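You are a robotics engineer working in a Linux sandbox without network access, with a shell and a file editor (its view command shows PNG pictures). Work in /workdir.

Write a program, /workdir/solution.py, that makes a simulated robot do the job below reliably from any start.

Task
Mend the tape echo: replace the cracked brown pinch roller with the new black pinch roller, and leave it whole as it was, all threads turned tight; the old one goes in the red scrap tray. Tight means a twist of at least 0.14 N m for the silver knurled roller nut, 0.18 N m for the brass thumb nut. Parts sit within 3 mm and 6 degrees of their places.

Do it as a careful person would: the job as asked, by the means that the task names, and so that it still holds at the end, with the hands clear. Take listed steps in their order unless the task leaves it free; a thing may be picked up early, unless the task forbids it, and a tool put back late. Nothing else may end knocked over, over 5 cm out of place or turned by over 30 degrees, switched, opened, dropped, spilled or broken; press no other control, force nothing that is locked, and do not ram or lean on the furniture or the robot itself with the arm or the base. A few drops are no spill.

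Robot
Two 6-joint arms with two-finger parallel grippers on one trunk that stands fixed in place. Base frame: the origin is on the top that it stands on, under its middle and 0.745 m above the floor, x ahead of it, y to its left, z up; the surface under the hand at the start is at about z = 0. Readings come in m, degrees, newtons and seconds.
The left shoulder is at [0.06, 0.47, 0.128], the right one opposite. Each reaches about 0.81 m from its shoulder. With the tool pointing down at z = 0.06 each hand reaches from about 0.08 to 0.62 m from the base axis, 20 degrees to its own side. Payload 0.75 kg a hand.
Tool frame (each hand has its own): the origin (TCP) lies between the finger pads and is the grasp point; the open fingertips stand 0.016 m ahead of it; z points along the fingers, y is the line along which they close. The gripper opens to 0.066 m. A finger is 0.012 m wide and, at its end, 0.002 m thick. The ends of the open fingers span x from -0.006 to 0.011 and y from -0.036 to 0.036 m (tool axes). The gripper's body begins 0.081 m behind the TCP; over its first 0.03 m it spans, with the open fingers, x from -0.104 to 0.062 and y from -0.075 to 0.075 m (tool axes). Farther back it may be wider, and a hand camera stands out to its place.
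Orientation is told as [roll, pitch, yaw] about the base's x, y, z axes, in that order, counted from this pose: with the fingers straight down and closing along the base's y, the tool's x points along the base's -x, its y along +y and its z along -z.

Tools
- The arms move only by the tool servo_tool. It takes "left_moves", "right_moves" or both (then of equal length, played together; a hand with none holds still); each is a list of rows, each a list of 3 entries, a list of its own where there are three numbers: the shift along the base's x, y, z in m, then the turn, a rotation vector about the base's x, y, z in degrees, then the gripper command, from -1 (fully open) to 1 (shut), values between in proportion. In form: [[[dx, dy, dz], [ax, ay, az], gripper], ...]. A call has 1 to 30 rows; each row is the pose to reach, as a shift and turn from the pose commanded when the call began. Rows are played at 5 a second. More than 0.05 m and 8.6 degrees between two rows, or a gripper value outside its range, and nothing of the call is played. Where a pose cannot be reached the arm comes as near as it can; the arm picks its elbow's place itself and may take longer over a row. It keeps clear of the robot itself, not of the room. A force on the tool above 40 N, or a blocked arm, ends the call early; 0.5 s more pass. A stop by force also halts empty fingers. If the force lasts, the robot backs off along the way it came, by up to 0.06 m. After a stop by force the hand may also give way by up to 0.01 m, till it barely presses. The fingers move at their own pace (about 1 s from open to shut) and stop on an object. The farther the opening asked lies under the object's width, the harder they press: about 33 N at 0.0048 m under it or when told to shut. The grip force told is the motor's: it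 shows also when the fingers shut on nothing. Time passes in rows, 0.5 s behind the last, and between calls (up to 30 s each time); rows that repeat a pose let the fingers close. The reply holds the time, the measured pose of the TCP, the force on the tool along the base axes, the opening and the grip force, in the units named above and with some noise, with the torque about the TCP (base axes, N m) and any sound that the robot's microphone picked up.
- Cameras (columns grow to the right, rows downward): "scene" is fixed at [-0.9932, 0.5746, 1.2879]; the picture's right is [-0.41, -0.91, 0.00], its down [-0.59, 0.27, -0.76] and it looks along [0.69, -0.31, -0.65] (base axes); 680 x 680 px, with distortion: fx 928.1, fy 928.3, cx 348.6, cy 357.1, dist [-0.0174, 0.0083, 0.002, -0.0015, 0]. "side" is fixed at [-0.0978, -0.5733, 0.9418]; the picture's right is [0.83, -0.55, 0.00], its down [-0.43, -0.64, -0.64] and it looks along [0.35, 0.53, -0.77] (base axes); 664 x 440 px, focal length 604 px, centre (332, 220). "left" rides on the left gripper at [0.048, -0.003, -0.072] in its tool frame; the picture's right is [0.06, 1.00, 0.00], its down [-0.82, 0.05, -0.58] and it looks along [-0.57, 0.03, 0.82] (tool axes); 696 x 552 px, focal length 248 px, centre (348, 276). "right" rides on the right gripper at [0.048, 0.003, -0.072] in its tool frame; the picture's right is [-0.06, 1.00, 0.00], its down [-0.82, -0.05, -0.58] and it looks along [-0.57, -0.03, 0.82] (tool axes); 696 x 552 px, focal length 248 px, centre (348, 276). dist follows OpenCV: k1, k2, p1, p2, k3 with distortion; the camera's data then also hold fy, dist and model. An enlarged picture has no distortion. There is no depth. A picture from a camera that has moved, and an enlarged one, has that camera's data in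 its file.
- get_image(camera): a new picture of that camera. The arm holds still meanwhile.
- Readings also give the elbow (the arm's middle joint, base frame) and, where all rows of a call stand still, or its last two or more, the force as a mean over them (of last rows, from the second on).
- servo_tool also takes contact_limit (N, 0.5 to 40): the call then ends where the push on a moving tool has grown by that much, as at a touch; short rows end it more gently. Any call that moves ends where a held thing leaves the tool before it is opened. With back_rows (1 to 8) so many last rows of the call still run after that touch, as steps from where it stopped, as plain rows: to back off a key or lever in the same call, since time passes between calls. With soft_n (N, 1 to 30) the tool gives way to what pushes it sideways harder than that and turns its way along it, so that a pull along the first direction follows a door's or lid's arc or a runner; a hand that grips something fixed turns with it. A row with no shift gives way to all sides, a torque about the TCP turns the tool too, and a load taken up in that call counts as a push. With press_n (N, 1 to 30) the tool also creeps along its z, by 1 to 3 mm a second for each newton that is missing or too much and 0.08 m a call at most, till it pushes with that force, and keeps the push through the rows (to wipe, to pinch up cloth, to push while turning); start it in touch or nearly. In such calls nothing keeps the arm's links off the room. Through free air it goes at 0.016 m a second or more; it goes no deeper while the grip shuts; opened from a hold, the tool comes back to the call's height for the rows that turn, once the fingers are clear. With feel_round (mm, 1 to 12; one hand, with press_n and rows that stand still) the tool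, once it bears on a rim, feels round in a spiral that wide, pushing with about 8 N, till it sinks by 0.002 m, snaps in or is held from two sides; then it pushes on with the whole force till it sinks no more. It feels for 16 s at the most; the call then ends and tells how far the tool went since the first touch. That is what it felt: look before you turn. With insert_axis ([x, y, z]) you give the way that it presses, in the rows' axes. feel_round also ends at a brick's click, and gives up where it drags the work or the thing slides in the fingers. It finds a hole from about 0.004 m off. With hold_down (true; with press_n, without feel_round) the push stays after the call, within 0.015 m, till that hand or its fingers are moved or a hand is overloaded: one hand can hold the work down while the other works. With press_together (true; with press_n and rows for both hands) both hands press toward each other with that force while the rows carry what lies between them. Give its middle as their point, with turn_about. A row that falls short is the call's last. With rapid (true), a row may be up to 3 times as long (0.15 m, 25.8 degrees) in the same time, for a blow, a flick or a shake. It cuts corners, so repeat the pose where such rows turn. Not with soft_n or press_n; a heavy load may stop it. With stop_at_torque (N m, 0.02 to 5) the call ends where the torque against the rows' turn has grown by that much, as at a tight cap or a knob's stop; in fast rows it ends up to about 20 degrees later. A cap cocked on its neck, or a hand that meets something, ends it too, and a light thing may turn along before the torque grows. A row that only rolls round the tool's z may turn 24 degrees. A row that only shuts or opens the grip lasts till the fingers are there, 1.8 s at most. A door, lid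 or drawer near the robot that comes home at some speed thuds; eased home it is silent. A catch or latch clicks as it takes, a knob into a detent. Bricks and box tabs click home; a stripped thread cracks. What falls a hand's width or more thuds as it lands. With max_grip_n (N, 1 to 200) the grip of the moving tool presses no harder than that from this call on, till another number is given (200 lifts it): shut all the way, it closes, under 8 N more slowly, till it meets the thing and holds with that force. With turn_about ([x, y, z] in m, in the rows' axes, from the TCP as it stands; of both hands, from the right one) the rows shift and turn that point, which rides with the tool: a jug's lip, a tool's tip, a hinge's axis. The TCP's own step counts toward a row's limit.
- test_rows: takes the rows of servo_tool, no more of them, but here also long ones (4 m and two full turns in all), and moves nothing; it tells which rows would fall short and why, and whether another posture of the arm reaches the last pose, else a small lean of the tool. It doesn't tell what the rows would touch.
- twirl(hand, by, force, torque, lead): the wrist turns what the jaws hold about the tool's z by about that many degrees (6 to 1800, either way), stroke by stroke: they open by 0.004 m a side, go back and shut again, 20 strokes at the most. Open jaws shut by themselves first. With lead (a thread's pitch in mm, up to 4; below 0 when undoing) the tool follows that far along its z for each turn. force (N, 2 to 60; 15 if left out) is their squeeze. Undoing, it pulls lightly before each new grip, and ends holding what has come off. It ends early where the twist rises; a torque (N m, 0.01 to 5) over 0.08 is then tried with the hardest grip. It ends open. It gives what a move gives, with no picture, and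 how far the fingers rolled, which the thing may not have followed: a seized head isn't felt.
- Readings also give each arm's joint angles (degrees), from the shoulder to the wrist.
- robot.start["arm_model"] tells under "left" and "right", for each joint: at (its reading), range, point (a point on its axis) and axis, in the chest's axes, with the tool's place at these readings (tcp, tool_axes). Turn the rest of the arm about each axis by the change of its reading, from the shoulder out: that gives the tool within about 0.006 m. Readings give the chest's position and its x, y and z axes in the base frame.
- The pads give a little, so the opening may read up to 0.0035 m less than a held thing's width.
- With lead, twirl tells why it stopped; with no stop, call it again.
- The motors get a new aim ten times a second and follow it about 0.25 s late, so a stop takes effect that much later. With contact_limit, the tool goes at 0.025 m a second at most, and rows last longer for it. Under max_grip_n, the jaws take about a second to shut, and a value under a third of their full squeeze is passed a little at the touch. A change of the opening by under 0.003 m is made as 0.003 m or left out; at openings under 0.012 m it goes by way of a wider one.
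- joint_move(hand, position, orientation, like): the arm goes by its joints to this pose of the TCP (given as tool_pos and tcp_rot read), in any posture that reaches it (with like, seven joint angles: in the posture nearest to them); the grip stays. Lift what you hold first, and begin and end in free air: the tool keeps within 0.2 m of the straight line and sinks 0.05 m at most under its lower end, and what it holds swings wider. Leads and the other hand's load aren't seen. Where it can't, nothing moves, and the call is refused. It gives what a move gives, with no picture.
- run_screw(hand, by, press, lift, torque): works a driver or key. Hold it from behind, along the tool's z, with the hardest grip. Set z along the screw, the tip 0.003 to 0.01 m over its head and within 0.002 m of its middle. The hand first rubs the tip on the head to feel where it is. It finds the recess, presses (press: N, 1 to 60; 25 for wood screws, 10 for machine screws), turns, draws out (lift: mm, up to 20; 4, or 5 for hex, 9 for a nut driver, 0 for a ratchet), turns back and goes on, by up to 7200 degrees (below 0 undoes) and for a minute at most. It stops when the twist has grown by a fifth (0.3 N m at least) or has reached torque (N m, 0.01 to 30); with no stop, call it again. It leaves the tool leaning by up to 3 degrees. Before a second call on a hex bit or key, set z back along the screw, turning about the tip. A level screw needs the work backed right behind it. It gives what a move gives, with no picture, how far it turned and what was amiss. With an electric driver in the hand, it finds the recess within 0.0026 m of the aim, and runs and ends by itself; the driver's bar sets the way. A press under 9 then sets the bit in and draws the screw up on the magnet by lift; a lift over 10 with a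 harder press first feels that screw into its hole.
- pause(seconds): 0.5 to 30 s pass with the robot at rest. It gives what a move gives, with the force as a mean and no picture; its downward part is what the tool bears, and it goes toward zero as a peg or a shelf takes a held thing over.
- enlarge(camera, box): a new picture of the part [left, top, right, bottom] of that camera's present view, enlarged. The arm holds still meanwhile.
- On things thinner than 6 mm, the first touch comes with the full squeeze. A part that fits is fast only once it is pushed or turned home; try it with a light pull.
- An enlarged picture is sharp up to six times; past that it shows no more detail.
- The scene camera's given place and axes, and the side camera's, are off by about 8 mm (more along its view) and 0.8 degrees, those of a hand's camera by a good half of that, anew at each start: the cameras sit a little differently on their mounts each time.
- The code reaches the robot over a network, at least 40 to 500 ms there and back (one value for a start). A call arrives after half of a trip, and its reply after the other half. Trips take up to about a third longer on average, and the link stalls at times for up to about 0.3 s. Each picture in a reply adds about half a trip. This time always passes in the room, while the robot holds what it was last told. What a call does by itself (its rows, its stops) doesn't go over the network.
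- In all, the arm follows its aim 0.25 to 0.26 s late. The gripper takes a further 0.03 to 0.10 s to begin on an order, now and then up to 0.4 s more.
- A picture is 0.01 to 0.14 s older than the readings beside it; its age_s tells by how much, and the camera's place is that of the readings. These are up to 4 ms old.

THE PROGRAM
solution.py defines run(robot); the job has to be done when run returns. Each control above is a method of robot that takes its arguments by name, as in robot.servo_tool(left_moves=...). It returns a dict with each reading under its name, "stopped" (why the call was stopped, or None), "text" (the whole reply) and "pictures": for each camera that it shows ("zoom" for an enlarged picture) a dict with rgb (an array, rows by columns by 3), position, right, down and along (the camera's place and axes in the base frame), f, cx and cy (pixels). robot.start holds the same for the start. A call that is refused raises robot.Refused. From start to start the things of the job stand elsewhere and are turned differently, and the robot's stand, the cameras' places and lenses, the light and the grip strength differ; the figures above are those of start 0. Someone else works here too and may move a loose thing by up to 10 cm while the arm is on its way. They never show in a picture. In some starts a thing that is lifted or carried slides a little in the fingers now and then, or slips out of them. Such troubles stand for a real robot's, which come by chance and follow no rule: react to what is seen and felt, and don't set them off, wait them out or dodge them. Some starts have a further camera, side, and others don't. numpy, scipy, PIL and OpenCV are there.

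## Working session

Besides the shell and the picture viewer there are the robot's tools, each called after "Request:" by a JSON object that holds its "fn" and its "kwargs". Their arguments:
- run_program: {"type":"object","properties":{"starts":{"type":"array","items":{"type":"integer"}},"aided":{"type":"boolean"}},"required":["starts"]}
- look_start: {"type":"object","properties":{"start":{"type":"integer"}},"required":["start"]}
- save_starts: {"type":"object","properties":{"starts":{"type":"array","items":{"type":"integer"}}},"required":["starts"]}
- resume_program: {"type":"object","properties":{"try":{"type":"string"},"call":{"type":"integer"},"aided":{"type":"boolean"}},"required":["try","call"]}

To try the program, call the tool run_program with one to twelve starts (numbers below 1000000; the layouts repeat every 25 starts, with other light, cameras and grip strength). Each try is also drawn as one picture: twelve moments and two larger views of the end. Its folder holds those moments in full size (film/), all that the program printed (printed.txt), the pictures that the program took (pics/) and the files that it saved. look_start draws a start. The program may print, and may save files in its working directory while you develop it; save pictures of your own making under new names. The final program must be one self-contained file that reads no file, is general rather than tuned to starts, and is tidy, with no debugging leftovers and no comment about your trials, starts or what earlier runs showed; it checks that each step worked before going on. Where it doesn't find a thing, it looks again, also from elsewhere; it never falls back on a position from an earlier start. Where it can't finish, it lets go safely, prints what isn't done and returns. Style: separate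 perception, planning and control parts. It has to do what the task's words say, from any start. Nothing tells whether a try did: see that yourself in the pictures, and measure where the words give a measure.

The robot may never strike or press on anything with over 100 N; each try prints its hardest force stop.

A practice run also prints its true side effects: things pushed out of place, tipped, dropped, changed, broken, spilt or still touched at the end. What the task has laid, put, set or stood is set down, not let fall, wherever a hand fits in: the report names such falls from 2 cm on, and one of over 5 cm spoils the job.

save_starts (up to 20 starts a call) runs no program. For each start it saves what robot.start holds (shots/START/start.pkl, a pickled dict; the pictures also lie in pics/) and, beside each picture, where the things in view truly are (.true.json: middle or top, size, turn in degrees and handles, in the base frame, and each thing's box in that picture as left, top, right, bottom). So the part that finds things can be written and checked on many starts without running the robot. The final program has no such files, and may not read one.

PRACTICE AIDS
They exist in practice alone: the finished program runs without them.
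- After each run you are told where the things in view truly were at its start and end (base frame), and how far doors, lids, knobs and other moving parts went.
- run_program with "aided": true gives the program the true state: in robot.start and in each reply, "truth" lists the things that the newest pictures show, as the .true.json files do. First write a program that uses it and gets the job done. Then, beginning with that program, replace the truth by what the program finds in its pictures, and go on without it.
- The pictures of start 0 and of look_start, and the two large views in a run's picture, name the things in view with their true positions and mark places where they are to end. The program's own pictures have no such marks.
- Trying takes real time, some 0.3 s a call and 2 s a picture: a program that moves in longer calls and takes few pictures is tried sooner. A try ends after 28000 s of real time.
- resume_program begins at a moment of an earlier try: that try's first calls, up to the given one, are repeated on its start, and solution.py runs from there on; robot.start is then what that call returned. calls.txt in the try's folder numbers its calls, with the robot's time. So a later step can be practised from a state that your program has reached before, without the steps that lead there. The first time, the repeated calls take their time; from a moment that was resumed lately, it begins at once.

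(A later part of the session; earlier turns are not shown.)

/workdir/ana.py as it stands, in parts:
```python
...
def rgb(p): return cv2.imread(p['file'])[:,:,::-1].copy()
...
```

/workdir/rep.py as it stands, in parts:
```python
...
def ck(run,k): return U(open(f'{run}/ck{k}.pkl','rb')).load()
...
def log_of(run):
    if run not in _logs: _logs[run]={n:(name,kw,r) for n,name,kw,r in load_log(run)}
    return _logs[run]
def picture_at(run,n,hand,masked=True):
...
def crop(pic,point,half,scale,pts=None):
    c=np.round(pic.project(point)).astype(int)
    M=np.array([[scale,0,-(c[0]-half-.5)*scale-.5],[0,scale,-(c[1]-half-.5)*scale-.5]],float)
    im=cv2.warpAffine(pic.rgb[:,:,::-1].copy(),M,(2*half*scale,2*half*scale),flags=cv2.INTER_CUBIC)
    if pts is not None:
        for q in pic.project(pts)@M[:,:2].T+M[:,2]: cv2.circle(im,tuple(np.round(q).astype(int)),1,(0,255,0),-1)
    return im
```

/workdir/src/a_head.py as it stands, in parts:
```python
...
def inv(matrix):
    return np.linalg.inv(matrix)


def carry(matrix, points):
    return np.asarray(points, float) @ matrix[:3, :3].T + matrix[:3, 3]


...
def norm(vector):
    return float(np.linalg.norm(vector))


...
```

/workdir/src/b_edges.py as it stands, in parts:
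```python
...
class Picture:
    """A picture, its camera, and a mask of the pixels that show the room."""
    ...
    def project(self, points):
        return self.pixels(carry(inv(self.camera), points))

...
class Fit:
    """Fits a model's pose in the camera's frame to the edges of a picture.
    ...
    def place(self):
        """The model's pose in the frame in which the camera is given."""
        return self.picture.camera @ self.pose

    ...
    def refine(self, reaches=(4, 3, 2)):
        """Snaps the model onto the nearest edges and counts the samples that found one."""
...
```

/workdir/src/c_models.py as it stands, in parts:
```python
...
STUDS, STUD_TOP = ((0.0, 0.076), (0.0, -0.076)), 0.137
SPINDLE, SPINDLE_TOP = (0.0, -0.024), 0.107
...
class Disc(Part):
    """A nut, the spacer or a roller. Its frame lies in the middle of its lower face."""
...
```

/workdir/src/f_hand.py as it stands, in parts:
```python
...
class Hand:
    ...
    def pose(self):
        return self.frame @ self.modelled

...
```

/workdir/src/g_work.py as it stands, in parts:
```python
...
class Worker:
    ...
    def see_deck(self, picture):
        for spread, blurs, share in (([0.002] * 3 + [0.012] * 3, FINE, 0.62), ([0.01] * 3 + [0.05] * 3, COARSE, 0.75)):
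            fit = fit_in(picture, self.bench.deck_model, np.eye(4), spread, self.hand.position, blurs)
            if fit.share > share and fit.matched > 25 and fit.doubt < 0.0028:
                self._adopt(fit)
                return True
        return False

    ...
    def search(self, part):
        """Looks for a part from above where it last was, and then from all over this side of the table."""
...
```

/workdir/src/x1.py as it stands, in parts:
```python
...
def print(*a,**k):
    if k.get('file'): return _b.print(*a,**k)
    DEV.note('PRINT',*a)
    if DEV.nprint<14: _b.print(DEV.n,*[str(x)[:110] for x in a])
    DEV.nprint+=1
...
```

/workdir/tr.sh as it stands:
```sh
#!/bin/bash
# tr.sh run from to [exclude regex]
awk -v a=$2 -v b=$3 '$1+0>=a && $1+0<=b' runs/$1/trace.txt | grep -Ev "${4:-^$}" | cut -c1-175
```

```bash
cd /workdir && for r in 020_start6 021_start3 021_start9 021_start14 021_start18; do echo "== $r"; awk '/=====/{n=$4} n>=10 && n!=13 && /line_up/{l=$6" "$7" "$8} n>=10 && n!=13&& /advance/{match($0,/F\[[^]]*\]/);f=substr($0,RSTART,RLENGTH);c=$4} n>=10 && n!=13&& /lower_to/{print n,l,"->",$4,$6,$7,$8,$10,"n"c,f}' runs/$r/trace.txt | awk '$1!=15 || ++k<9' | cut -c1-125; done
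```

```text
== 020_start6
14 (0.3 0.3 89.2 -> 82.0: (-0.7 -0.4 83.6 l0.9) n7 F[0, -1, -2]
14 (0.3 0.3 89.2 -> 70.0: (-0.3 -0.3 70.7 l0.7) n3 F[-1, -1, -2]
15 (-0.2 -75.7 140.1 -> 132.0: (0.2 -75.6 132.4 l0.5) n6 F[1, 1, -1]
15 (-0.2 -75.7 140.1 -> 131.4: (0.4 -75.9 131.4 l0.3) n1 F[1, 1, 2]
16 (-0.2 76.3 139.0 -> 132.0: (-0.5 76.1 137.1 l0.7) n3 F[0, -2, 0]
16 (-0.2 75.9 139.9 -> 132.0: (-0.5 75.6 136.8 l0.9) n3 F[0, -2, 0]
16 (1.6 75.9 139.3 -> 132.0: (2.0 75.8 136.5 l0.7) n3 F[-1, -1, -1]
16 (-1.2 76.0 139.4 -> 132.0: (-0.8 76.5 136.6 l0.2) n3 F[-1, 2, 4]
16 (-0.3 77.3 139.3 -> 132.0: (-0.2 77.5 132.9 l1.1) n5 F[1, 4, 1]
16 (-0.3 77.3 139.3 -> 131.4: (-0.1 77.7 130.8 l1.4) n1 F[0, 2, -4]
== 021_start3
10 (28.5 -113.2 86.4 -> 69.5: (29.8 -112.3 70.7 l0.6) n5 F[3, 1, 6]
10 (0.4 -23.9 109.2 -> 102.0: (-0.1 -23.2 101.1 l1.1) n3 F[1, 1, 1]
10 (0.4 -23.9 109.2 -> 74.0: (-0.4 -23.8 74.0 l1.2) n4 F[0, 0, 6]
11 (-0.3 -24.2 109.1 -> 102.0: (-0.4 -24.2 101.0 l1.5) n3 F[1, 0, 0]
11 (-0.3 -24.2 109.1 -> 88.0: (-0.2 -24.0 87.8 l1.5) n2 F[1, 1, 3]
12 (-0.2 -23.9 109.0 -> 104.4: (-0.2 -24.0 104.6 l0.8) n2 F[2, 1, -1]
12 (-0.2 -23.9 109.0 -> 104.4: (-0.2 -24.0 104.6 l0.8) n0 F[2, 1, -1]
14 (0.2 0.2 89.7 -> 82.0: (-0.0 -0.6 82.1 l1.3) n3 F[1, 2, -2]
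14 (0.2 0.2 89.7 -> 70.0: (0.2 0.9 70.4 l1.0) n2 F[0, -1, -3]
15 (-0.7 -76.9 139.6 -> 132.0: (-1.4 -76.7 131.8 l1.6) n4 F[-1, 0, -1]
15 (-0.7 -76.9 139.6 -> 131.4: (-1.4 -76.7 131.8 l1.6) n0 F[-1, 0, -1]
15 (0.1 -76.1 139.4 -> 132.0: (0.2 -76.1 131.3 l1.7) n3 F[0, -1, -3]
15 (0.1 -76.1 139.4 -> 131.4: (0.2 -76.1 131.3 l1.7) n3 F[0, -1, -3]
16 (-0.1 76.7 138.7 -> 132.0: (-0.8 77.5 132.1 l1.8) n3 F[-1, -1, 0]
16 (-0.1 76.7 138.7 -> 131.4: (-0.8 77.5 132.1 l1.8) n0 F[-1, -1, 0]
== 021_start9
10 (-0.1 -23.7 109.4 -> 102.0: (-0.3 -24.3 99.4 l1.9) n3 F[-1, -1, -3]
10 (-0.1 -23.7 109.4 -> 74.0: (-0.3 -24.2 73.5 l2.0) n4 F[0, -2, 2]
11 (0.0 -24.2 109.2 -> 102.0: (-0.7 -23.9 101.4 l1.0) n2 F[0, -2, -2]
11 (0.0 -24.2 109.2 -> 88.0: (-0.0 -23.9 88.1 l0.9) n2 F[-1, -1, 0]
12 (-0.0 -23.6 110.0 -> 104.4: (0.1 -23.7 105.7 l0.5) n2 F[0, 0, 0]
12 (-0.0 -23.6 110.0 -> 104.4: (0.2 -23.9 104.0 l0.8) n1 F[0, 0, 1]
14 (-0.2 -0.2 89.4 -> 82.0: (-0.9 -0.7 82.4 l0.9) n3 F[-2, -4, -5]
14 (-0.2 -0.2 89.4 -> 70.0: (0.2 -0.4 70.3 l0.8) n2 F[0, -1, -3]
15 (0.2 -76.4 139.1 -> 132.0: (0.1 -75.8 131.7 l1.0) n2 F[0, 1, 0]
15 (0.2 -76.4 139.1 -> 131.4: (0.1 -75.8 131.7 l1.0) n0 F[0, 1, 0]
16 (0.1 75.8 139.5 -> 132.0: (-0.5 75.1 137.8 l0.1) n3 F[-1, -4, -2]
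16 (0.1 75.9 140.1 -> 132.0: (-0.2 76.4 132.2 l0.4) n3 F[1, 4, 4]
16 (0.1 75.9 140.1 -> 131.4: (-0.2 76.3 132.2 l0.3) n1 F[0, 4, 4]
== 021_start14
10 (-0.2 -24.0 109.6 -> 102.0: (-0.3 -24.0 101.7 l1.7) n3 F[1, 0, -1]
10 (-0.2 -24.0 109.6 -> 74.0: (-0.6 -23.9 74.3 l1.6) n6 F[-3, -3, -2]
11 (0.3 -23.8 109.4 -> 102.0: (0.2 -23.6 101.5 l0.9) n5 F[-1, -3, -2]
11 (0.3 -23.8 109.4 -> 88.0: (-0.6 -23.8 88.0 l0.8) n2 F[0, 0, 1]
12 (-0.1 -23.6 109.8 -> 104.4: (0.2 -24.2 104.0 l0.8) n2 F[1, 0, 0]
12 (-0.1 -23.6 109.8 -> 104.4: (0.2 -24.2 104.0 l0.8) n2 F[1, 0, 0]
14 (-0.9 0.1 88.5 -> 82.0: (-1.6 -0.5 80.3 l1.1) n2 F[1, 0, -3]
14 (-0.9 0.1 88.5 -> 70.0: (0.3 0.1 70.1 l0.6) n2 F[3, 0, -2]
15 (0.1 -75.9 140.3 -> 132.0: (1.4 -75.1 137.5 l0.6) n3 F[-1, 0, 0]
15 (-0.2 -75.8 138.8 -> 132.0: (0.8 -76.0 137.8 l0.2) n3 F[-2, 0, -2]
15 (1.4 -75.7 139.8 -> 132.0: (0.5 -75.7 137.5 l0.3) n3 F[0, 0, 3]
15 (-1.2 -75.9 139.6 -> 132.0: (-0.9 -75.8 137.2 l0.4) n4 F[2, 3, 3]
15 (0.6 -75.0 139.0 -> 132.0: (0.8 -75.2 137.4 l0.1) n3 F[2, 2, 3]
15 (-1.0 -77.0 139.5 -> 132.0: (-0.9 -77.6 131.8 l1.5) n3 F[2, 2, 0]
15 (-1.0 -77.0 139.5 -> 131.4: (-0.9 -77.6 131.8 l1.5) n0 F[2, 2, 0]
16 (0.3 76.0 139.0 -> 132.0: (0.1 75.9 137.9 l0.5) n3 F[-2, -3, 0]
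16 (-0.2 76.0 139.5 -> 132.0: (-0.1 75.9 138.2 l0.5) n3 F[0, 0, 0]
16 (1.5 76.2 140.4 -> 132.0: (1.8 77.0 138.2 l0.5) n3 F[1, 1, 0]
16 (-1.2 75.8 139.9 -> 132.0: (-0.8 74.5 131.6 l1.2) n4 F[-2, -3, -1]
16 (-1.2 75.8 139.9 -> 131.4: (-0.8 74.5 131.6 l1.2) n0 F[-2, -3, -1]
== 021_start18
10 (-43.6 -75.1 82.8 -> 69.5: (-42.7 -75.1 69.5 l0.5) n5 F[-2, -1, -1]
10 (-0.1 -23.7 109.5 -> 102.0: (-0.2 -23.6 101.6 l1.5) n4 F[-1, 0, 0]
10 (-0.1 -23.7 109.5 -> 74.0: (-0.1 -23.9 73.9 l1.5) n5 F[0, -2, 0]
11 (0.5 -24.3 109.8 -> 102.0: (0.8 -24.5 100.5 l1.8) n4 F[0, -1, -1]
11 (0.5 -24.3 109.8 -> 88.0: (1.0 -23.9 88.3 l1.7) n3 F[-5, -6, 0]
12 (-0.2 -24.0 109.3 -> 104.4: (0.3 -24.0 104.2 l1.0) n3 F[0, 0, -1]
12 (-0.2 -24.0 109.3 -> 104.4: (0.3 -24.0 104.2 l1.0) n3 F[0, 0, -1]
14 (-0.3 0.0 89.4 -> 82.0: (-1.7 -0.6 81.5 l2.0) n2 F[0, 0, -3]
14 (-0.3 0.0 89.4 -> 70.0: (-1.8 0.1 70.5 l2.0) n3 F[1, -1, -3]
15 (0.1 -75.9 139.8 -> 132.0: (0.1 -75.9 135.0 l1.1) n5 F[0, 0, 2]
15 (0.3 -76.1 139.8 -> 132.0: (0.3 -76.3 134.8 l1.6) n4 F[0, 1, 3]
15 (1.1 -75.7 139.1 -> 132.0: (1.0 -75.7 138.1 l0.4) n3 F[1, 1, 3]
15 (-1.0 -75.8 139.5 -> 132.0: (-0.7 -75.7 138.6 l0.2) n3 F[-1, 1, 2]
15 (1.0 -74.7 139.3 -> 132.0: (1.5 -74.6 138.0 l0.3) n3 F[0, -2, 0]
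15 (-0.4 -77.1 139.1 -> 132.0: (-0.5 -77.2 137.5 l0.9) n3 F[-2, -3, 2]
15 (-0.9 -74.9 138.9 -> 132.0: (-1.0 -74.9 138.1 l0.1) n3 F[0, 0, 2]
15 (0.6 -77.1 139.5 -> 132.0: (0.9 -76.8 137.8 l0.3) n3 F[0, 0, 4]
16 (0.2 75.3 137.5 -> 132.0: (1.1 74.8 134.3 l0.8) n5 F[1, -4, -2]
16 (-0.0 76.0 140.2 -> 132.0: (0.4 74.8 132.5 l0.7) n5 F[1, 3, 0]
16 (-0.0 76.0 140.2 -> 131.4: (0.4 74.8 132.6 l0.7) n1 F[1, -1, -6]
```

```bash
cd /workdir && ./tr.sh 021_start18 634 850 | grep -E "fit_in|line_up" | cut -c1-100 | awk '/line_up/{print p2; print p1; print} {p2=p1;p1=$0}' | head -45; ./tr.sh 021_start18 600 622 | grep -E "_note lid|fit_in lid"; grep "_note.*brass" runs/021_start18/trace.txt | head -8; cat > t54.py <<'E'
from rep import *
run='runs/021_start18'
job=ck(run,15); w=job.right; b=job.bench; nut=b.thumb_nuts[1]
ims=[]
for n in (655,709,846):
    pic=picture_at(run,n,w.hand,False); ims.append(cv2.resize(pic.rgb[:,:,::-1],None,fx=.9,fy=.9))
cv2.imwrite('v.png',np.hstack(ims[:2]))
E
python t54.py
```

```text
655 1110s   fit_in right brass thumb nut [0.0 -0.1 -0.0 -0.1 -1.8 0.0] m58 s0.92 d0.2
655 1110s   fit_in deck [0.1 -0.0 0.2 0.0 -0.1 -0.0] m146 s0.84 d0.3
655 1110s   line_up 18 load (0.1 -75.9 139.8 y180 l0.2)
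677 1138s   fit_in right brass thumb nut [-0.0 -0.1 -0.0 -0.0 -2.0 -0.0] m55 s0.87 d0.2
677 1138s   fit_in deck [-0.1 0.2 -0.2 -0.0 0.1 -0.1] m145 s0.84 d0.3
677 1138s   line_up 17 load (0.3 -76.1 139.8 y180 l0.3)
700 1167s   fit_in right brass thumb nut [0.0 0.0 -0.0 -0.3 -2.4 0.0] m61 s0.97 d0.2
700 1167s   fit_in deck [0.1 -0.1 0.1 0.0 0.1 -0.0] m161 s0.94 d0.2
700 1167s   line_up 19 load (1.1 -75.7 139.1 y180 l0.2)
709 1178s   fit_in right brass thumb nut [-0.6 -0.1 -0.0 -0.3 -2.4 0.0] m60 s0.95 d0.2
709 1178s   fit_in deck [0.2 0.0 -0.0 -0.1 -0.0 -0.1] m156 s0.90 d0.2
709 1178s   line_up 6 load (-1.0 -75.8 139.5 y-180 l0.1)
721 1193s   fit_in right brass thumb nut [-0.6 -0.1 -0.0 -0.1 -2.4 0.0] m61 s0.97 d0.2
721 1193s   fit_in deck [-0.1 0.1 0.2 -0.1 0.1 0.1] m158 s0.91 d0.2
721 1193s   line_up 9 load (1.0 -74.7 139.3 y-180 l0.1)
735 1210s   fit_in right brass thumb nut [0.0 -0.0 -0.0 -0.0 -2.7 -0.0] m59 s0.94 d0.2
735 1210s   fit_in deck [-0.1 -0.0 -0.1 0.1 0.0 -0.1] m159 s0.93 d0.2
735 1210s   line_up 11 load (-0.4 -77.1 139.1 y-180 l0.4)
747 1226s   fit_in right brass thumb nut [-0.0 0.0 -0.0 -0.5 -0.0 -0.0] m54 s0.84 d0.2
747 1226s   fit_in deck [0.4 0.0 0.1 -0.0 0.1 -0.0] m153 s0.88 d0.2
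747 1226s   line_up 9 load (-0.9 -74.9 138.9 y180 l0.1)
758 1239s   fit_in right brass thumb nut [-0.0 -0.0 -0.0 -0.4 0.1 0.0] m57 s0.89 d0.2
758 1239s   fit_in deck [0.0 0.1 0.3 -0.1 0.1 -0.1] m162 s0.93 d0.2
758 1239s   line_up 8 load (0.6 -77.1 139.5 y180 l0.0)
776 1262s   fit_in right brass thumb nut [-0.5 0.1 -0.0 -0.5 -3.4 0.0] m62 s0.98 d0.2
776 1262s   fit_in deck [-0.2 0.0 -0.0 -0.0 -0.0 0.0] m167 s0.95 d0.2
776 1262s   line_up 15 load (2.4 -75.6 139.2 y-180 l0.3)
787 1276s   fit_in right brass thumb nut [0.0 -0.0 0.0 -0.5 -0.1 -0.0] m57 s0.89 d0.2
787 1276s   fit_in deck [0.3 0.1 0.7 -0.1 0.0 0.0] m166 s0.95 d0.2
787 1276s   line_up 8 load (1.7 -74.3 139.3 y180 l0.2)
806 1300s   fit_in right brass thumb nut [-0.0 -0.0 -0.0 -0.2 -3.7 0.0] m62 s0.97 d0.2
806 1300s   fit_in deck [-0.1 0.3 -0.1 0.1 0.1 -0.0] m154 s0.89 d0.2
806 1300s   line_up 16 load (0.7 -73.7 140.1 y-180 l0.3)
816 1313s   fit_in right brass thumb nut [0.0 0.0 0.0 -0.0 -3.1 -0.0] m62 s0.97 d0.2
816 1313s   fit_in deck [0.3 -0.2 0.3 0.0 -0.0 0.0] m158 s0.91 d0.2
816 1313s   line_up 7 load (-1.0 -73.2 139.5 y180 l0.0)
832 1333s   fit_in right brass thumb nut [-0.0 0.0 0.0 -0.4 -3.1 -0.0] m60 s0.94 d0.2
832 1333s   fit_in deck [-0.1 -0.1 0.4 -0.0 -0.0 0.1] m161 s0.91 d0.2
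832 1333s   line_up 13 load (-1.8 -74.5 139.8 y180 l0.4)
846 1350s   fit_in right brass thumb nut [0.0 0.0 0.0 -0.1 -2.9 -0.0] m58 s0.91 d0.2
846 1350s   fit_in deck [-0.0 0.1 0.0 -0.0 0.0 -0.0] m160 s0.94 d0.2
846 1350s   line_up 11 load (-2.6 -76.1 140.0 y-180 l0.2)
601 1035s   fit_in lid [0.4 -0.2 -0.1 0.1 0.1 -0.1] m111 s0.93 d0.2
607 1043s   fit_in lid [0.0 0.1 -0.0 -0.1 0.0 0.0] m113 s0.95 d0.3
612 1049s   fit_in lid [-0.0 0.0 -0.0 -0.0 0.0 -0.0] m113 s0.95 d0.2
620 1060s  fit_in lid [-1.9 -1.1 -0.7 1.2 -2.5 0.1] m128 s0.98 d0.3
620 1060s  _note lid (-1.9 -0.4 70.0 y-0 l0.0)
42 80s    _note left brass thumb nut (-0.3 76.1 125.0 y-0 l0.0)
47 87s    _note left brass thumb nut (-0.3 76.0 125.0 y-0 l0.0)
112 214s   _note left brass thumb nut (-83.6 -59.8 70.0 y17 l0.0)
116 223s    _note right brass thumb nut (-0.1 -76.4 125.0 y0 l0.0)
119 227s    _note right brass thumb nut (-0.7 -76.4 125.0 y0 l0.0)
175 338s   _note right brass thumb nut (-83.5 -108.6 70.0 y28 l0.0)
623 1064s   _note right brass thumb nut (-83.7 -108.8 70.0 y28 l0.0)
625 1067s   _note right brass thumb nut (-83.2 -108.6 70.0 y28 l0.0)Traceback (most recent call last):
  File "/workdir/t54.py", line 3, in <module>
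    job=ck(run,15); w=job.right; b=job.bench; nut=b.thumb_nuts[1]
                      ^^^^^^^^^
AttributeError: 'tuple' object has no attribute 'right'
```

View /workdir/v.png

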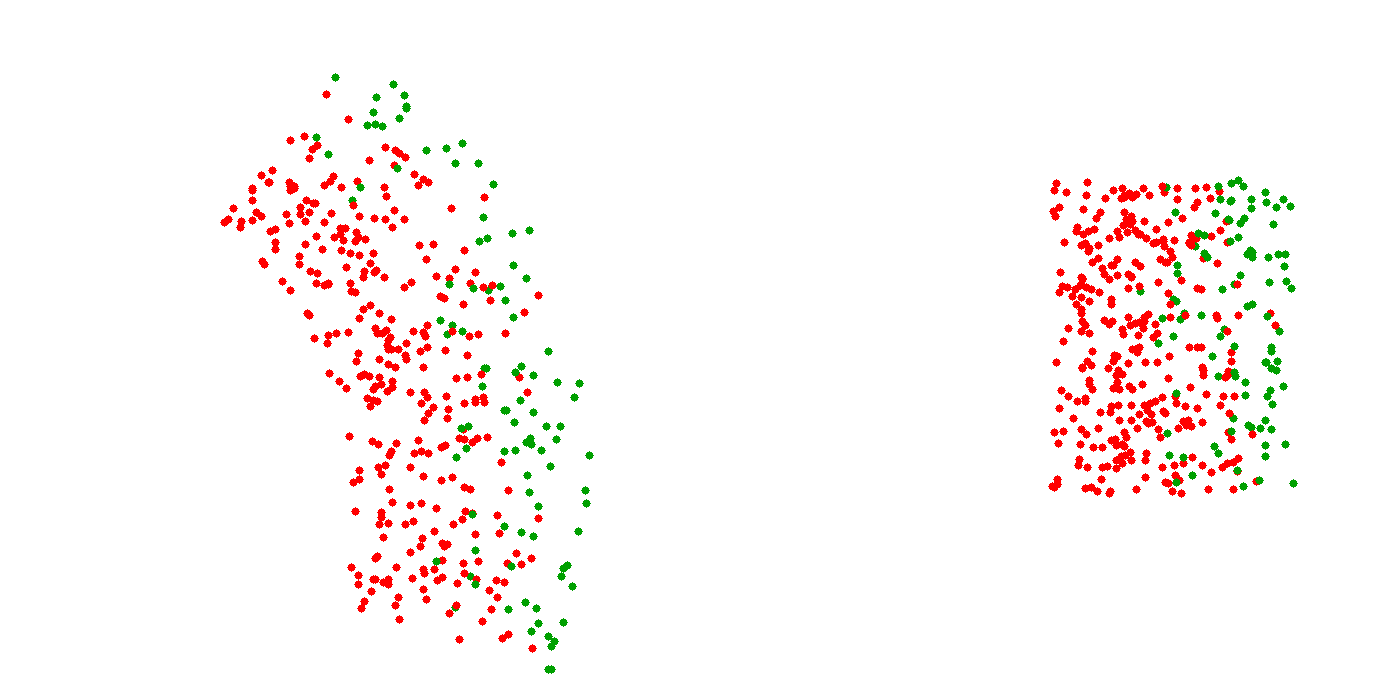

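```bash
cd /workdir && grep -n "fit_in\|travel" runs/021_start18/trace.txt | awk -F: '{print $2}' | awk '$1>=619 && $1<=642' | cut -c1-100; cat > t54.py <<'E'
from rep import *
run='runs/021_start18'
job=ck(run,15)[1]; w=job.right; b=job.bench; nut=b.thumb_nuts[1]
ims=[]
for n in (620,655):
    pic=picture_at(run,n,w.hand,False); ims.append(pic.rgb[:,:,::-1])
cv2.imwrite('v.png',np.hstack(ims[:2]))
E
python t54.py
```

```text
620 1060s  fit_in deck [3.1 1.8 -1.0 -0.4 1.2 0.2] m235 s0.96 d0.3
620 1060s  fit_in lid [-1.9 -1.1 -0.7 1.2 -2.5 0.1] m128 s0.98 d0.3
622 1064s   travel 1 (-83.5 -108.6 138.0 y28 l0.0) miss 1.4
623 1064s   fit_in deck [-2.0 -0.6 -0.5 0.0 -0.6 -0.4] m125 s0.96 d0.3
623 1064s   fit_in right brass thumb nut [-0.2 -0.1 -2.5 0.5 -1.0 0.0] m72 s0.91 d0.6
625 1067s   fit_in deck [-0.1 -0.3 -0.9 -0.0 -0.4 -0.1] m97 s1.00 d0.2
625 1067s   fit_in right brass thumb nut [0.6 -0.1 -2.4 0.8 0.3 0.0] m79 s0.96 d0.4
636 1083s  travel 2 (-82.8 -108.8 107.6 y28 l1.1) miss 0.3
637 1083s  fit_in right brass thumb nut [-0.8 0.3 -0.0 1.1 2.1 -0.0] m46 s0.73 d0.2
637 1083s  fit_in right brass thumb nut [0.2 -0.0 -2.1 -1.4 1.8 0.0] m55 s0.86 d0.5
637 1083s  fit_in deck [0.0 -0.3 0.2 -0.1 0.1 0.0] m82 s1.00 d0.2
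640 1093s   travel 3 (0.1 -75.8 167.2 y180 l0.0) miss 2.6
641 1093s   fit_in right brass thumb nut [0.1 -0.0 -0.0 -0.3 1.3 -0.0] m56 s0.88 d0.2
641 1093s   fit_in deck [2.6 2.6 1.2 -0.1 1.0 0.1] m158 s0.90 d0.2
```

View /workdir/v.png

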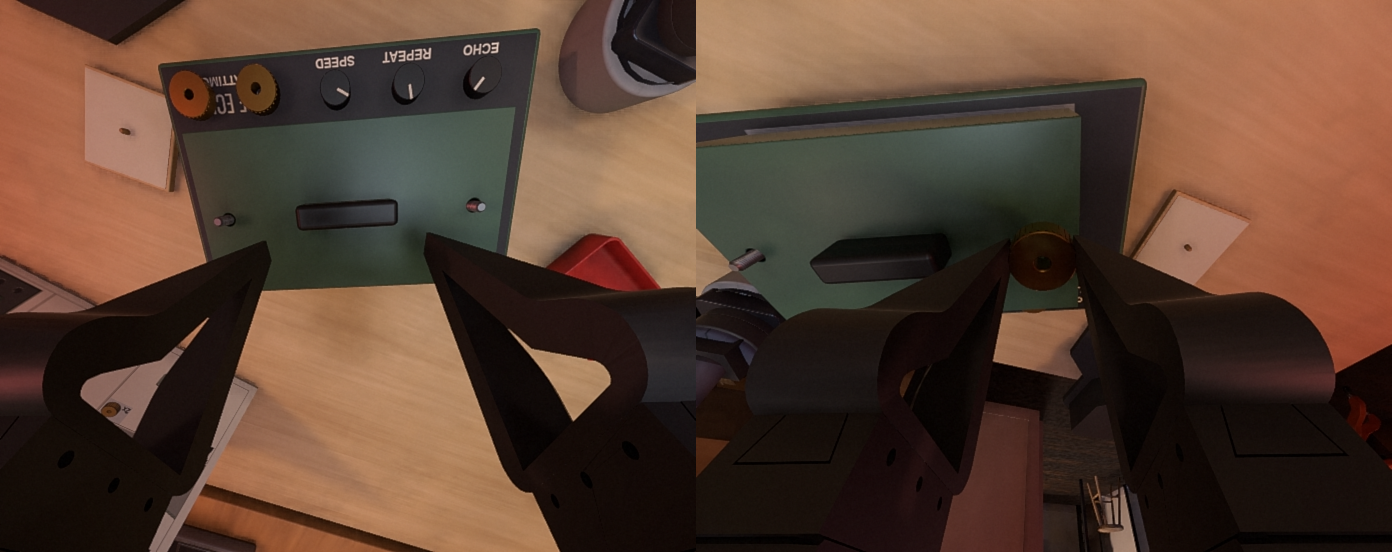

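```bash
cd /workdir && cat > t55.py <<'E'
import re,glob,collections,numpy as np
R=collections.defaultdict(lambda: collections.defaultdict(list))
for f in sorted(glob.glob('runs/021_*/trace.txt')):
    L=open(f).read().split('\n'); last={}
    for a,b,c in zip(L,L[1:],L[2:]):
        m=re.search(r'fit_in (.*) \[(.*)\] m(\d+) s([\d.]+)',b); n=re.search(r'_note (.*) \((\S+) (\S+) (\S+) ',c)
        if m and n and 'fit_in deck' in a:
            name=n.group(1); z=float(n.group(4)); p=(float(n.group(2)),float(n.group(3)),z)
            if name in last and np.linalg.norm(np.subtract(last[name],p))<2.5 and last[name][2]==z:
                R[name.replace('left ','').replace('right ','')+(' home' if z>72 else '')][f.split('/')[1][9:]].append(float(m.group(2).split()[2]))
        if n: last[n.group(1)]=(float(n.group(2)),float(n.group(3)),float(n.group(4)))
for k,v in sorted(R.items()):
    print(k); print('   ',' | '.join(s+': '+' '.join('%.1f'%x for x in xs) for s,xs in v.items()))
E
python t55.py
```

```text
brass thumb nut
    14: -1.4 -1.6 | 18: -2.5 -2.4 -0.6 -2.4 | 3: -1.4 -0.1 -1.0 -1.3 | 9: -1.0 -1.1 -1.0 -1.4
brass thumb nut home
    0: -1.4 | 14: -1.4 -0.9 | 18: -1.2 -0.6 | 3: -1.1 -0.5 | 4: -1.3 -0.6 | 9: -0.9 -0.4
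head cover
    14: -0.6 | 18: -0.9 | 3: -0.7 | 4: -0.7 | 9: -0.6
head cover home
    3: 0.6
lid
    14: -0.3 | 18: -0.1 | 3: -0.0 | 9: -0.0
new roller
    18: -0.5 -0.3 | 3: 0.5 0.5
old roller
    14: -0.7 -0.6 -2.6 -2.1 | 18: -1.0 -0.7 | 3: -1.2 -1.0 | 4: -0.7 | 9: 0.2 -0.4
old roller home
    14: -1.0 | 18: -1.0 | 3: -1.0 | 4: -1.1 | 9: -1.0
silver roller nut
    14: 0.2 -0.4 | 18: -1.3 -1.3 | 3: -1.1 -0.9 | 9: -1.1 -1.0
silver roller nut home
    14: -0.5 | 18: -0.6 | 3: -0.3 | 4: -1.0 | 9: -0.6
spacer
    14: -1.5 -1.0 | 18: -1.7 -1.3 | 3: -1.7 -1.6 | 9: -1.3 -1.7
spacer home
    14: -1.7 | 18: -1.4 | 3: -1.7 | 4: -1.6 | 9: -1.5
```

```bash
cd /workdir && cat > t54.py <<'E'
from rep import *
run='runs/021_start18'
job=ck(run,15)[1]; w=job.right; b=job.bench; nut=b.thumb_nuts[1]
ims=[];ims2=[]
for n in (655,677,709,758,846):
    pic=picture_at(run,n,w.hand,False)
    ims.append(crop(pic,carry(w.hand.pose,(0,0,.012)),50,3))
    ims2.append(crop(pic,np.array((0,.076,.13)),50,3))
pic=picture_at(run,620,w.hand,False)
ims3=[crop(pic,np.array((0,y,.13)),25,6) for y in (.076,-.076)]+[np.zeros((300,900,3),np.uint8)]
cv2.imwrite('v.png',cv2.convertScaleAbs(np.vstack([np.hstack(ims),np.hstack(ims2),np.hstack(ims3)]),alpha=2))
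E
python t54.py
```

```text
(no output)
```

View /workdir/v.png

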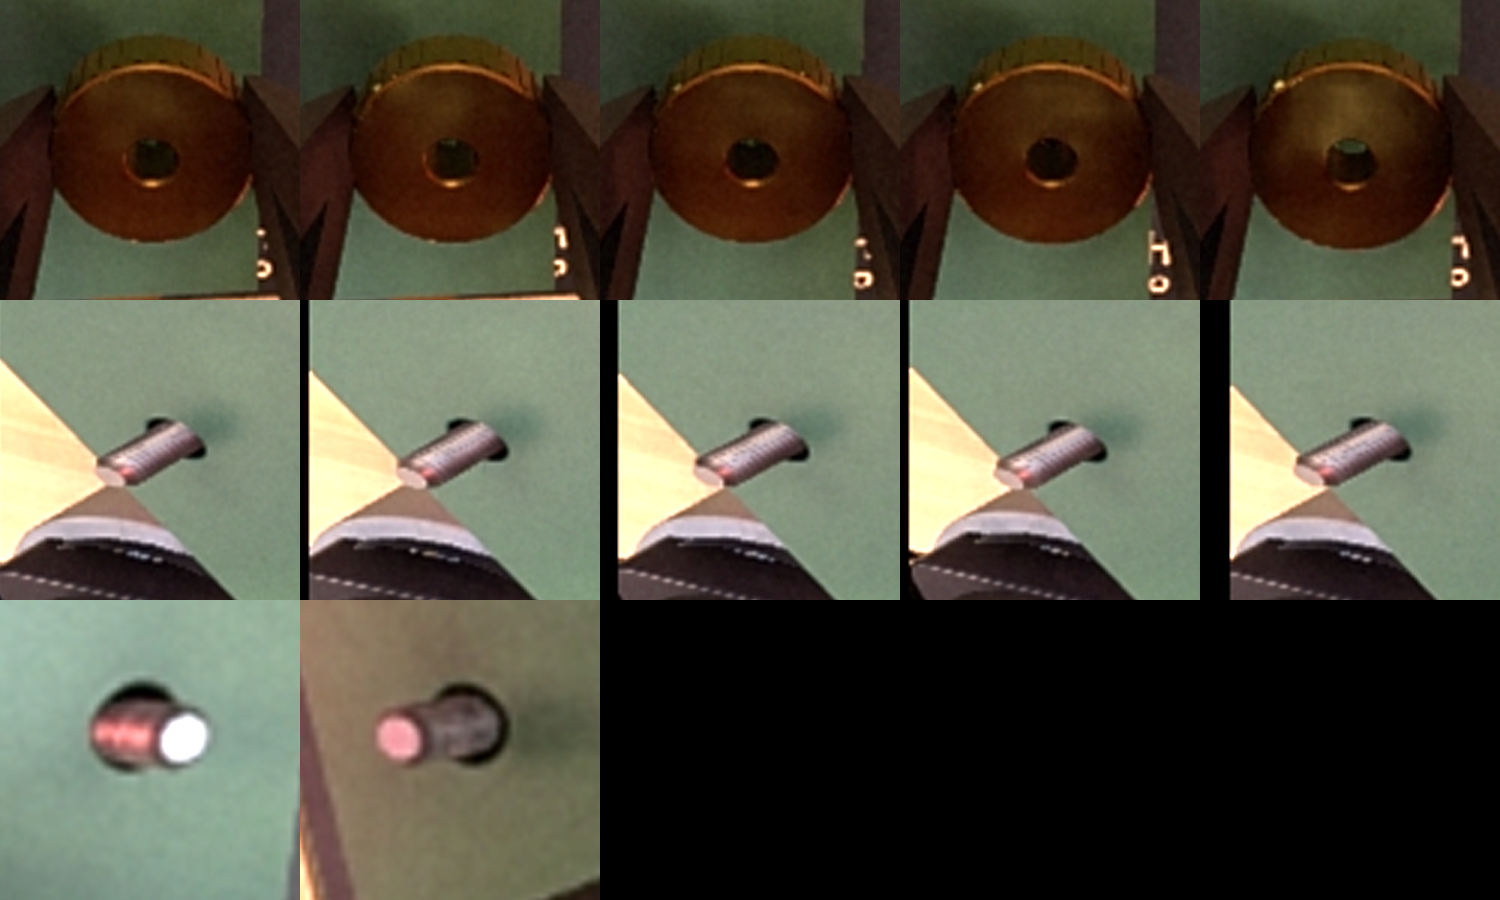

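```bash
cd /workdir && cat > t56.py <<'E'
from rep import *
import re,collections
S=collections.defaultdict(list)
for run in sorted(glob.glob('runs/021_*')):
    L=open(run+'/trace.txt').read().split('\n'); step=0; job=None
    for a,b,c in zip(L,L[1:],L[2:]):
        m=re.search(r'===== (\d+)',a)
        if m: step=int(m.group(1)); job=None
        n=re.search(r'_note (.*) \((\S+) (\S+) (\S+) y\S+ l0.0',c)
        if n and 'fit_in deck' in a and re.search('nut|spacer|roller',n.group(1)) and float(n.group(4)) in (70,74,88,98,125) and step>=3:
            job=job or ck(run,step)[1]; k=int(a.split()[0]); side=list(log_of(run)[k][2]['pictures'])[0]
            if side=='zoom': continue
            w=getattr(job,side); pic=picture_at(run,k,w.hand)
            if not w.see_deck(pic): continue
            w.see_deck(pic)
            name=n.group(1).replace('left ','').replace('right ','')
            c0=(np.round(pic.project(np.array([float(x)/1e3 for x in n.groups()[1:]]))))
            S[name].append((run[9:],k,pic.rgb,pic.clear,pic.camera,pic.f,pic.centre,np.array([float(x)/1e3 for x in n.groups()[1:]])))
pickle.dump(dict(S),open('discs.pkl','wb')); print({k:len(v) for k,v in S.items()})
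E
time python t56.py; cat > t57.py <<'E'
from rep import *
S=pickle.load(open('discs.pkl','rb'))
def pic_of(rgb,clear,cam,f,c):
    p=Picture(dict(rgb=rgb,f=f,cx=c[0]+.5,cy=c[1]+.5,right=cam[:3,0],down=cam[:3,1],along=cam[:3,2],position=cam[:3,3])); p.clear=clear; return p
dims={'brass thumb nut':(.014,.011,None),'silver roller nut':(.0125,.011,None),'spacer':(.0111,.010,None),'old roller':(.016,.014,.0075),'new roller':(.016,.014,.0075)}
for name,items in S.items():
    r,h,hub=dims[name]; pics=[(pic_of(*it[2:7]),it[7]) for it in items]
    print(name,len(pics))
    for dr in (0,-.0001,-.0002):
      for b in (0,.0005,.001,.0015):
        d=Disc('d',None,0,r+dr,h,hub,b); out=[]
        for p,pos in pics:
            f=Fit(p,d.model,inv(p.camera)@pose(pos),[.002,.002,.004,.001,.001,1e-4],(0,0,h)).refine((3,2,2,1.5))
            home=[q for q in (*STUDS,SPINDLE) if pos[2]>.072 and norm(pos[:2]-q)<.003]
            e=f.place[:2,3]-home[0] if home else [np.nan]*2
            u=(p.camera[:2,3]-pos[:2]); u/=norm(u)
            out.append((f.state[2]*1e3,f.share,np.dot(e,u)*1e3,norm(e)*1e3))
        out=np.array(out); print('  r %.1f b %.1f dz %.2f sd %.2f share %.3f toward cam %.2f err %.2f'%((r+dr)*1e3,b*1e3,np.median(out[:,0]),out[:,0].std(),out[:,1].mean(),np.nanmean(out[:,2]),np.nanmean(out[:,3])))
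E
python t57.py 2>&1 | grep -v Warn
```

```text
{'brass thumb nut': 55, 'silver roller nut': 27, 'spacer': 27, 'old roller': 27, 'new roller': 10}
brass thumb nut 55
  r 14.0 b 0.0 dz -1.39 sd 0.75 share 0.902 toward cam -0.38 err 0.68
  r 14.0 b 0.5 dz -0.52 sd 0.77 share 0.885 toward cam -0.11 err 0.57
  r 14.0 b 1.0 dz 0.24 sd 0.96 share 0.848 toward cam -0.03 err 0.73
  r 14.0 b 1.5 dz 0.46 sd 1.29 share 0.812 toward cam 0.01 err 0.85
  r 13.9 b 0.0 dz -0.68 sd 0.72 share 0.908 toward cam -0.07 err 0.57
  r 13.9 b 0.5 dz 0.29 sd 0.75 share 0.895 toward cam 0.21 err 0.63
  r 13.9 b 1.0 dz 0.90 sd 0.93 share 0.854 toward cam 0.27 err 0.81
  r 13.9 b 1.5 dz 1.03 sd 1.21 share 0.815 toward cam 0.25 err 0.85
  r 13.8 b 0.0 dz 0.06 sd 0.73 share 0.912 toward cam 0.24 err 0.64
  r 13.8 b 0.5 dz 1.04 sd 0.74 share 0.902 toward cam 0.52 err 0.79
  r 13.8 b 1.0 dz 1.51 sd 0.97 share 0.859 toward cam 0.56 err 0.94
  r 13.8 b 1.5 dz 1.70 sd 1.29 share 0.819 toward cam 0.59 err 0.97
silver roller nut 27
  r 12.5 b 0.0 dz -2.37 sd 1.20 share 0.896 toward cam -0.79 err 0.83
  r 12.5 b 0.5 dz -2.11 sd 1.48 share 0.850 toward cam -0.55 err 0.70
  r 12.5 b 1.0 dz -1.47 sd 1.92 share 0.835 toward cam -0.11 err 0.80
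  r 12.5 b 1.5 dz -1.12 sd 1.92 share 0.818 toward cam -0.26 err 0.99
  r 12.4 b 0.0 dz -1.45 sd 1.10 share 0.909 toward cam -0.50 err 0.60
  r 12.4 b 0.5 dz -1.22 sd 1.42 share 0.856 toward cam -0.19 err 0.58
  r 12.4 b 1.0 dz -0.54 sd 1.81 share 0.840 toward cam 0.14 err 0.78
  r 12.4 b 1.5 dz -0.41 sd 1.86 share 0.823 toward cam -0.01 err 0.97
  r 12.3 b 0.0 dz -0.47 sd 1.01 share 0.922 toward cam -0.18 err 0.39
  r 12.3 b 0.5 dz -0.32 sd 1.32 share 0.864 toward cam 0.11 err 0.49
  r 12.3 b 1.0 dz 0.04 sd 1.67 share 0.831 toward cam -0.00 err 0.82
  r 12.3 b 1.5 dz 0.47 sd 1.40 share 0.807 toward cam 0.08 err 0.87
spacer 27
  r 11.1 b 0.0 dz -2.10 sd 0.39 share 0.922 toward cam -0.76 err 0.78
  r 11.1 b 0.5 dz -1.01 sd 0.44 share 0.905 toward cam -0.41 err 0.45
  r 11.1 b 1.0 dz -0.24 sd 0.68 share 0.882 toward cam -0.19 err 0.37
  r 11.1 b 1.5 dz -0.08 sd 0.82 share 0.785 toward cam -0.46 err 0.61
  r 11.0 b 0.0 dz -1.12 sd 0.38 share 0.929 toward cam -0.36 err 0.42
  r 11.0 b 0.5 dz -0.13 sd 0.39 share 0.910 toward cam -0.01 err 0.21
  r 11.0 b 1.0 dz 0.71 sd 0.63 share 0.892 toward cam 0.22 err 0.39
  r 11.0 b 1.5 dz 0.81 sd 0.79 share 0.787 toward cam -0.08 err 0.42
  r 10.9 b 0.0 dz -0.22 sd 0.43 share 0.933 toward cam 0.04 err 0.24
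  r 10.9 b 0.5 dz 0.78 sd 0.39 share 0.922 toward cam 0.39 err 0.42
  r 10.9 b 1.0 dz 1.74 sd 0.59 share 0.896 toward cam 0.64 err 0.67
  r 10.9 b 1.5 dz 1.71 sd 0.83 share 0.796 toward cam 0.34 err 0.54
old roller 27
  r 16.0 b 0.0 dz -1.68 sd 1.22 share 0.845 toward cam -0.56 err 0.56
  r 16.0 b 0.5 dz -0.96 sd 0.83 share 0.920 toward cam -0.26 err 0.26
  r 16.0 b 1.0 dz -0.25 sd 0.61 share 0.930 toward cam -0.09 err 0.10
  r 16.0 b 1.5 dz 0.32 sd 0.49 share 0.926 toward cam 0.05 err 0.07
  r 15.9 b 0.0 dz -1.25 sd 1.09 share 0.859 toward cam -0.33 err 0.34
  r 15.9 b 0.5 dz -0.30 sd 0.84 share 0.914 toward cam 0.01 err 0.05
  r 15.9 b 1.0 dz 0.30 sd 0.64 share 0.931 toward cam 0.19 err 0.19
  r 15.9 b 1.5 dz 1.02 sd 0.49 share 0.924 toward cam 0.34 err 0.34
  r 15.8 b 0.0 dz -0.69 sd 1.20 share 0.851 toward cam -0.09 err 0.20
  r 15.8 b 0.5 dz 0.26 sd 0.84 share 0.904 toward cam 0.29 err 0.29
  r 15.8 b 1.0 dz 0.90 sd 0.57 share 0.928 toward cam 0.48 err 0.48
  r 15.8 b 1.5 dz 1.60 sd 0.56 share 0.918 toward cam 0.63 err 0.63
new roller 10
  r 16.0 b 0.0 dz -2.00 sd 0.56 share 0.894 toward cam -0.52 err 0.62
  r 16.0 b 0.5 dz -1.26 sd 0.51 share 0.913 toward cam -0.27 err 0.45
  r 16.0 b 1.0 dz -0.67 sd 0.45 share 0.919 toward cam -0.06 err 0.40
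  r 16.0 b 1.5 dz 0.00 sd 0.45 share 0.923 toward cam 0.14 err 0.45
  r 15.9 b 0.0 dz -1.31 sd 0.57 share 0.882 toward cam -0.29 err 0.44
  r 15.9 b 0.5 dz -0.54 sd 0.52 share 0.910 toward cam -0.02 err 0.37
  r 15.9 b 1.0 dz 0.08 sd 0.45 share 0.922 toward cam 0.19 err 0.42
  r 15.9 b 1.5 dz 0.75 sd 0.43 share 0.918 toward cam 0.41 err 0.54
  r 15.8 b 0.0 dz -0.75 sd 0.63 share 0.862 toward cam -0.08 err 0.34
  r 15.8 b 0.5 dz 0.21 sd 0.55 share 0.905 toward cam 0.22 err 0.40
  r 15.8 b 1.0 dz 0.85 sd 0.46 share 0.920 toward cam 0.45 err 0.55
  r 15.8 b 1.5 dz 1.49 sd 0.43 share 0.904 toward cam 0.66 err 0.73
real	1m6.774s
user	1m3.503s
sys	0m3.613s
```

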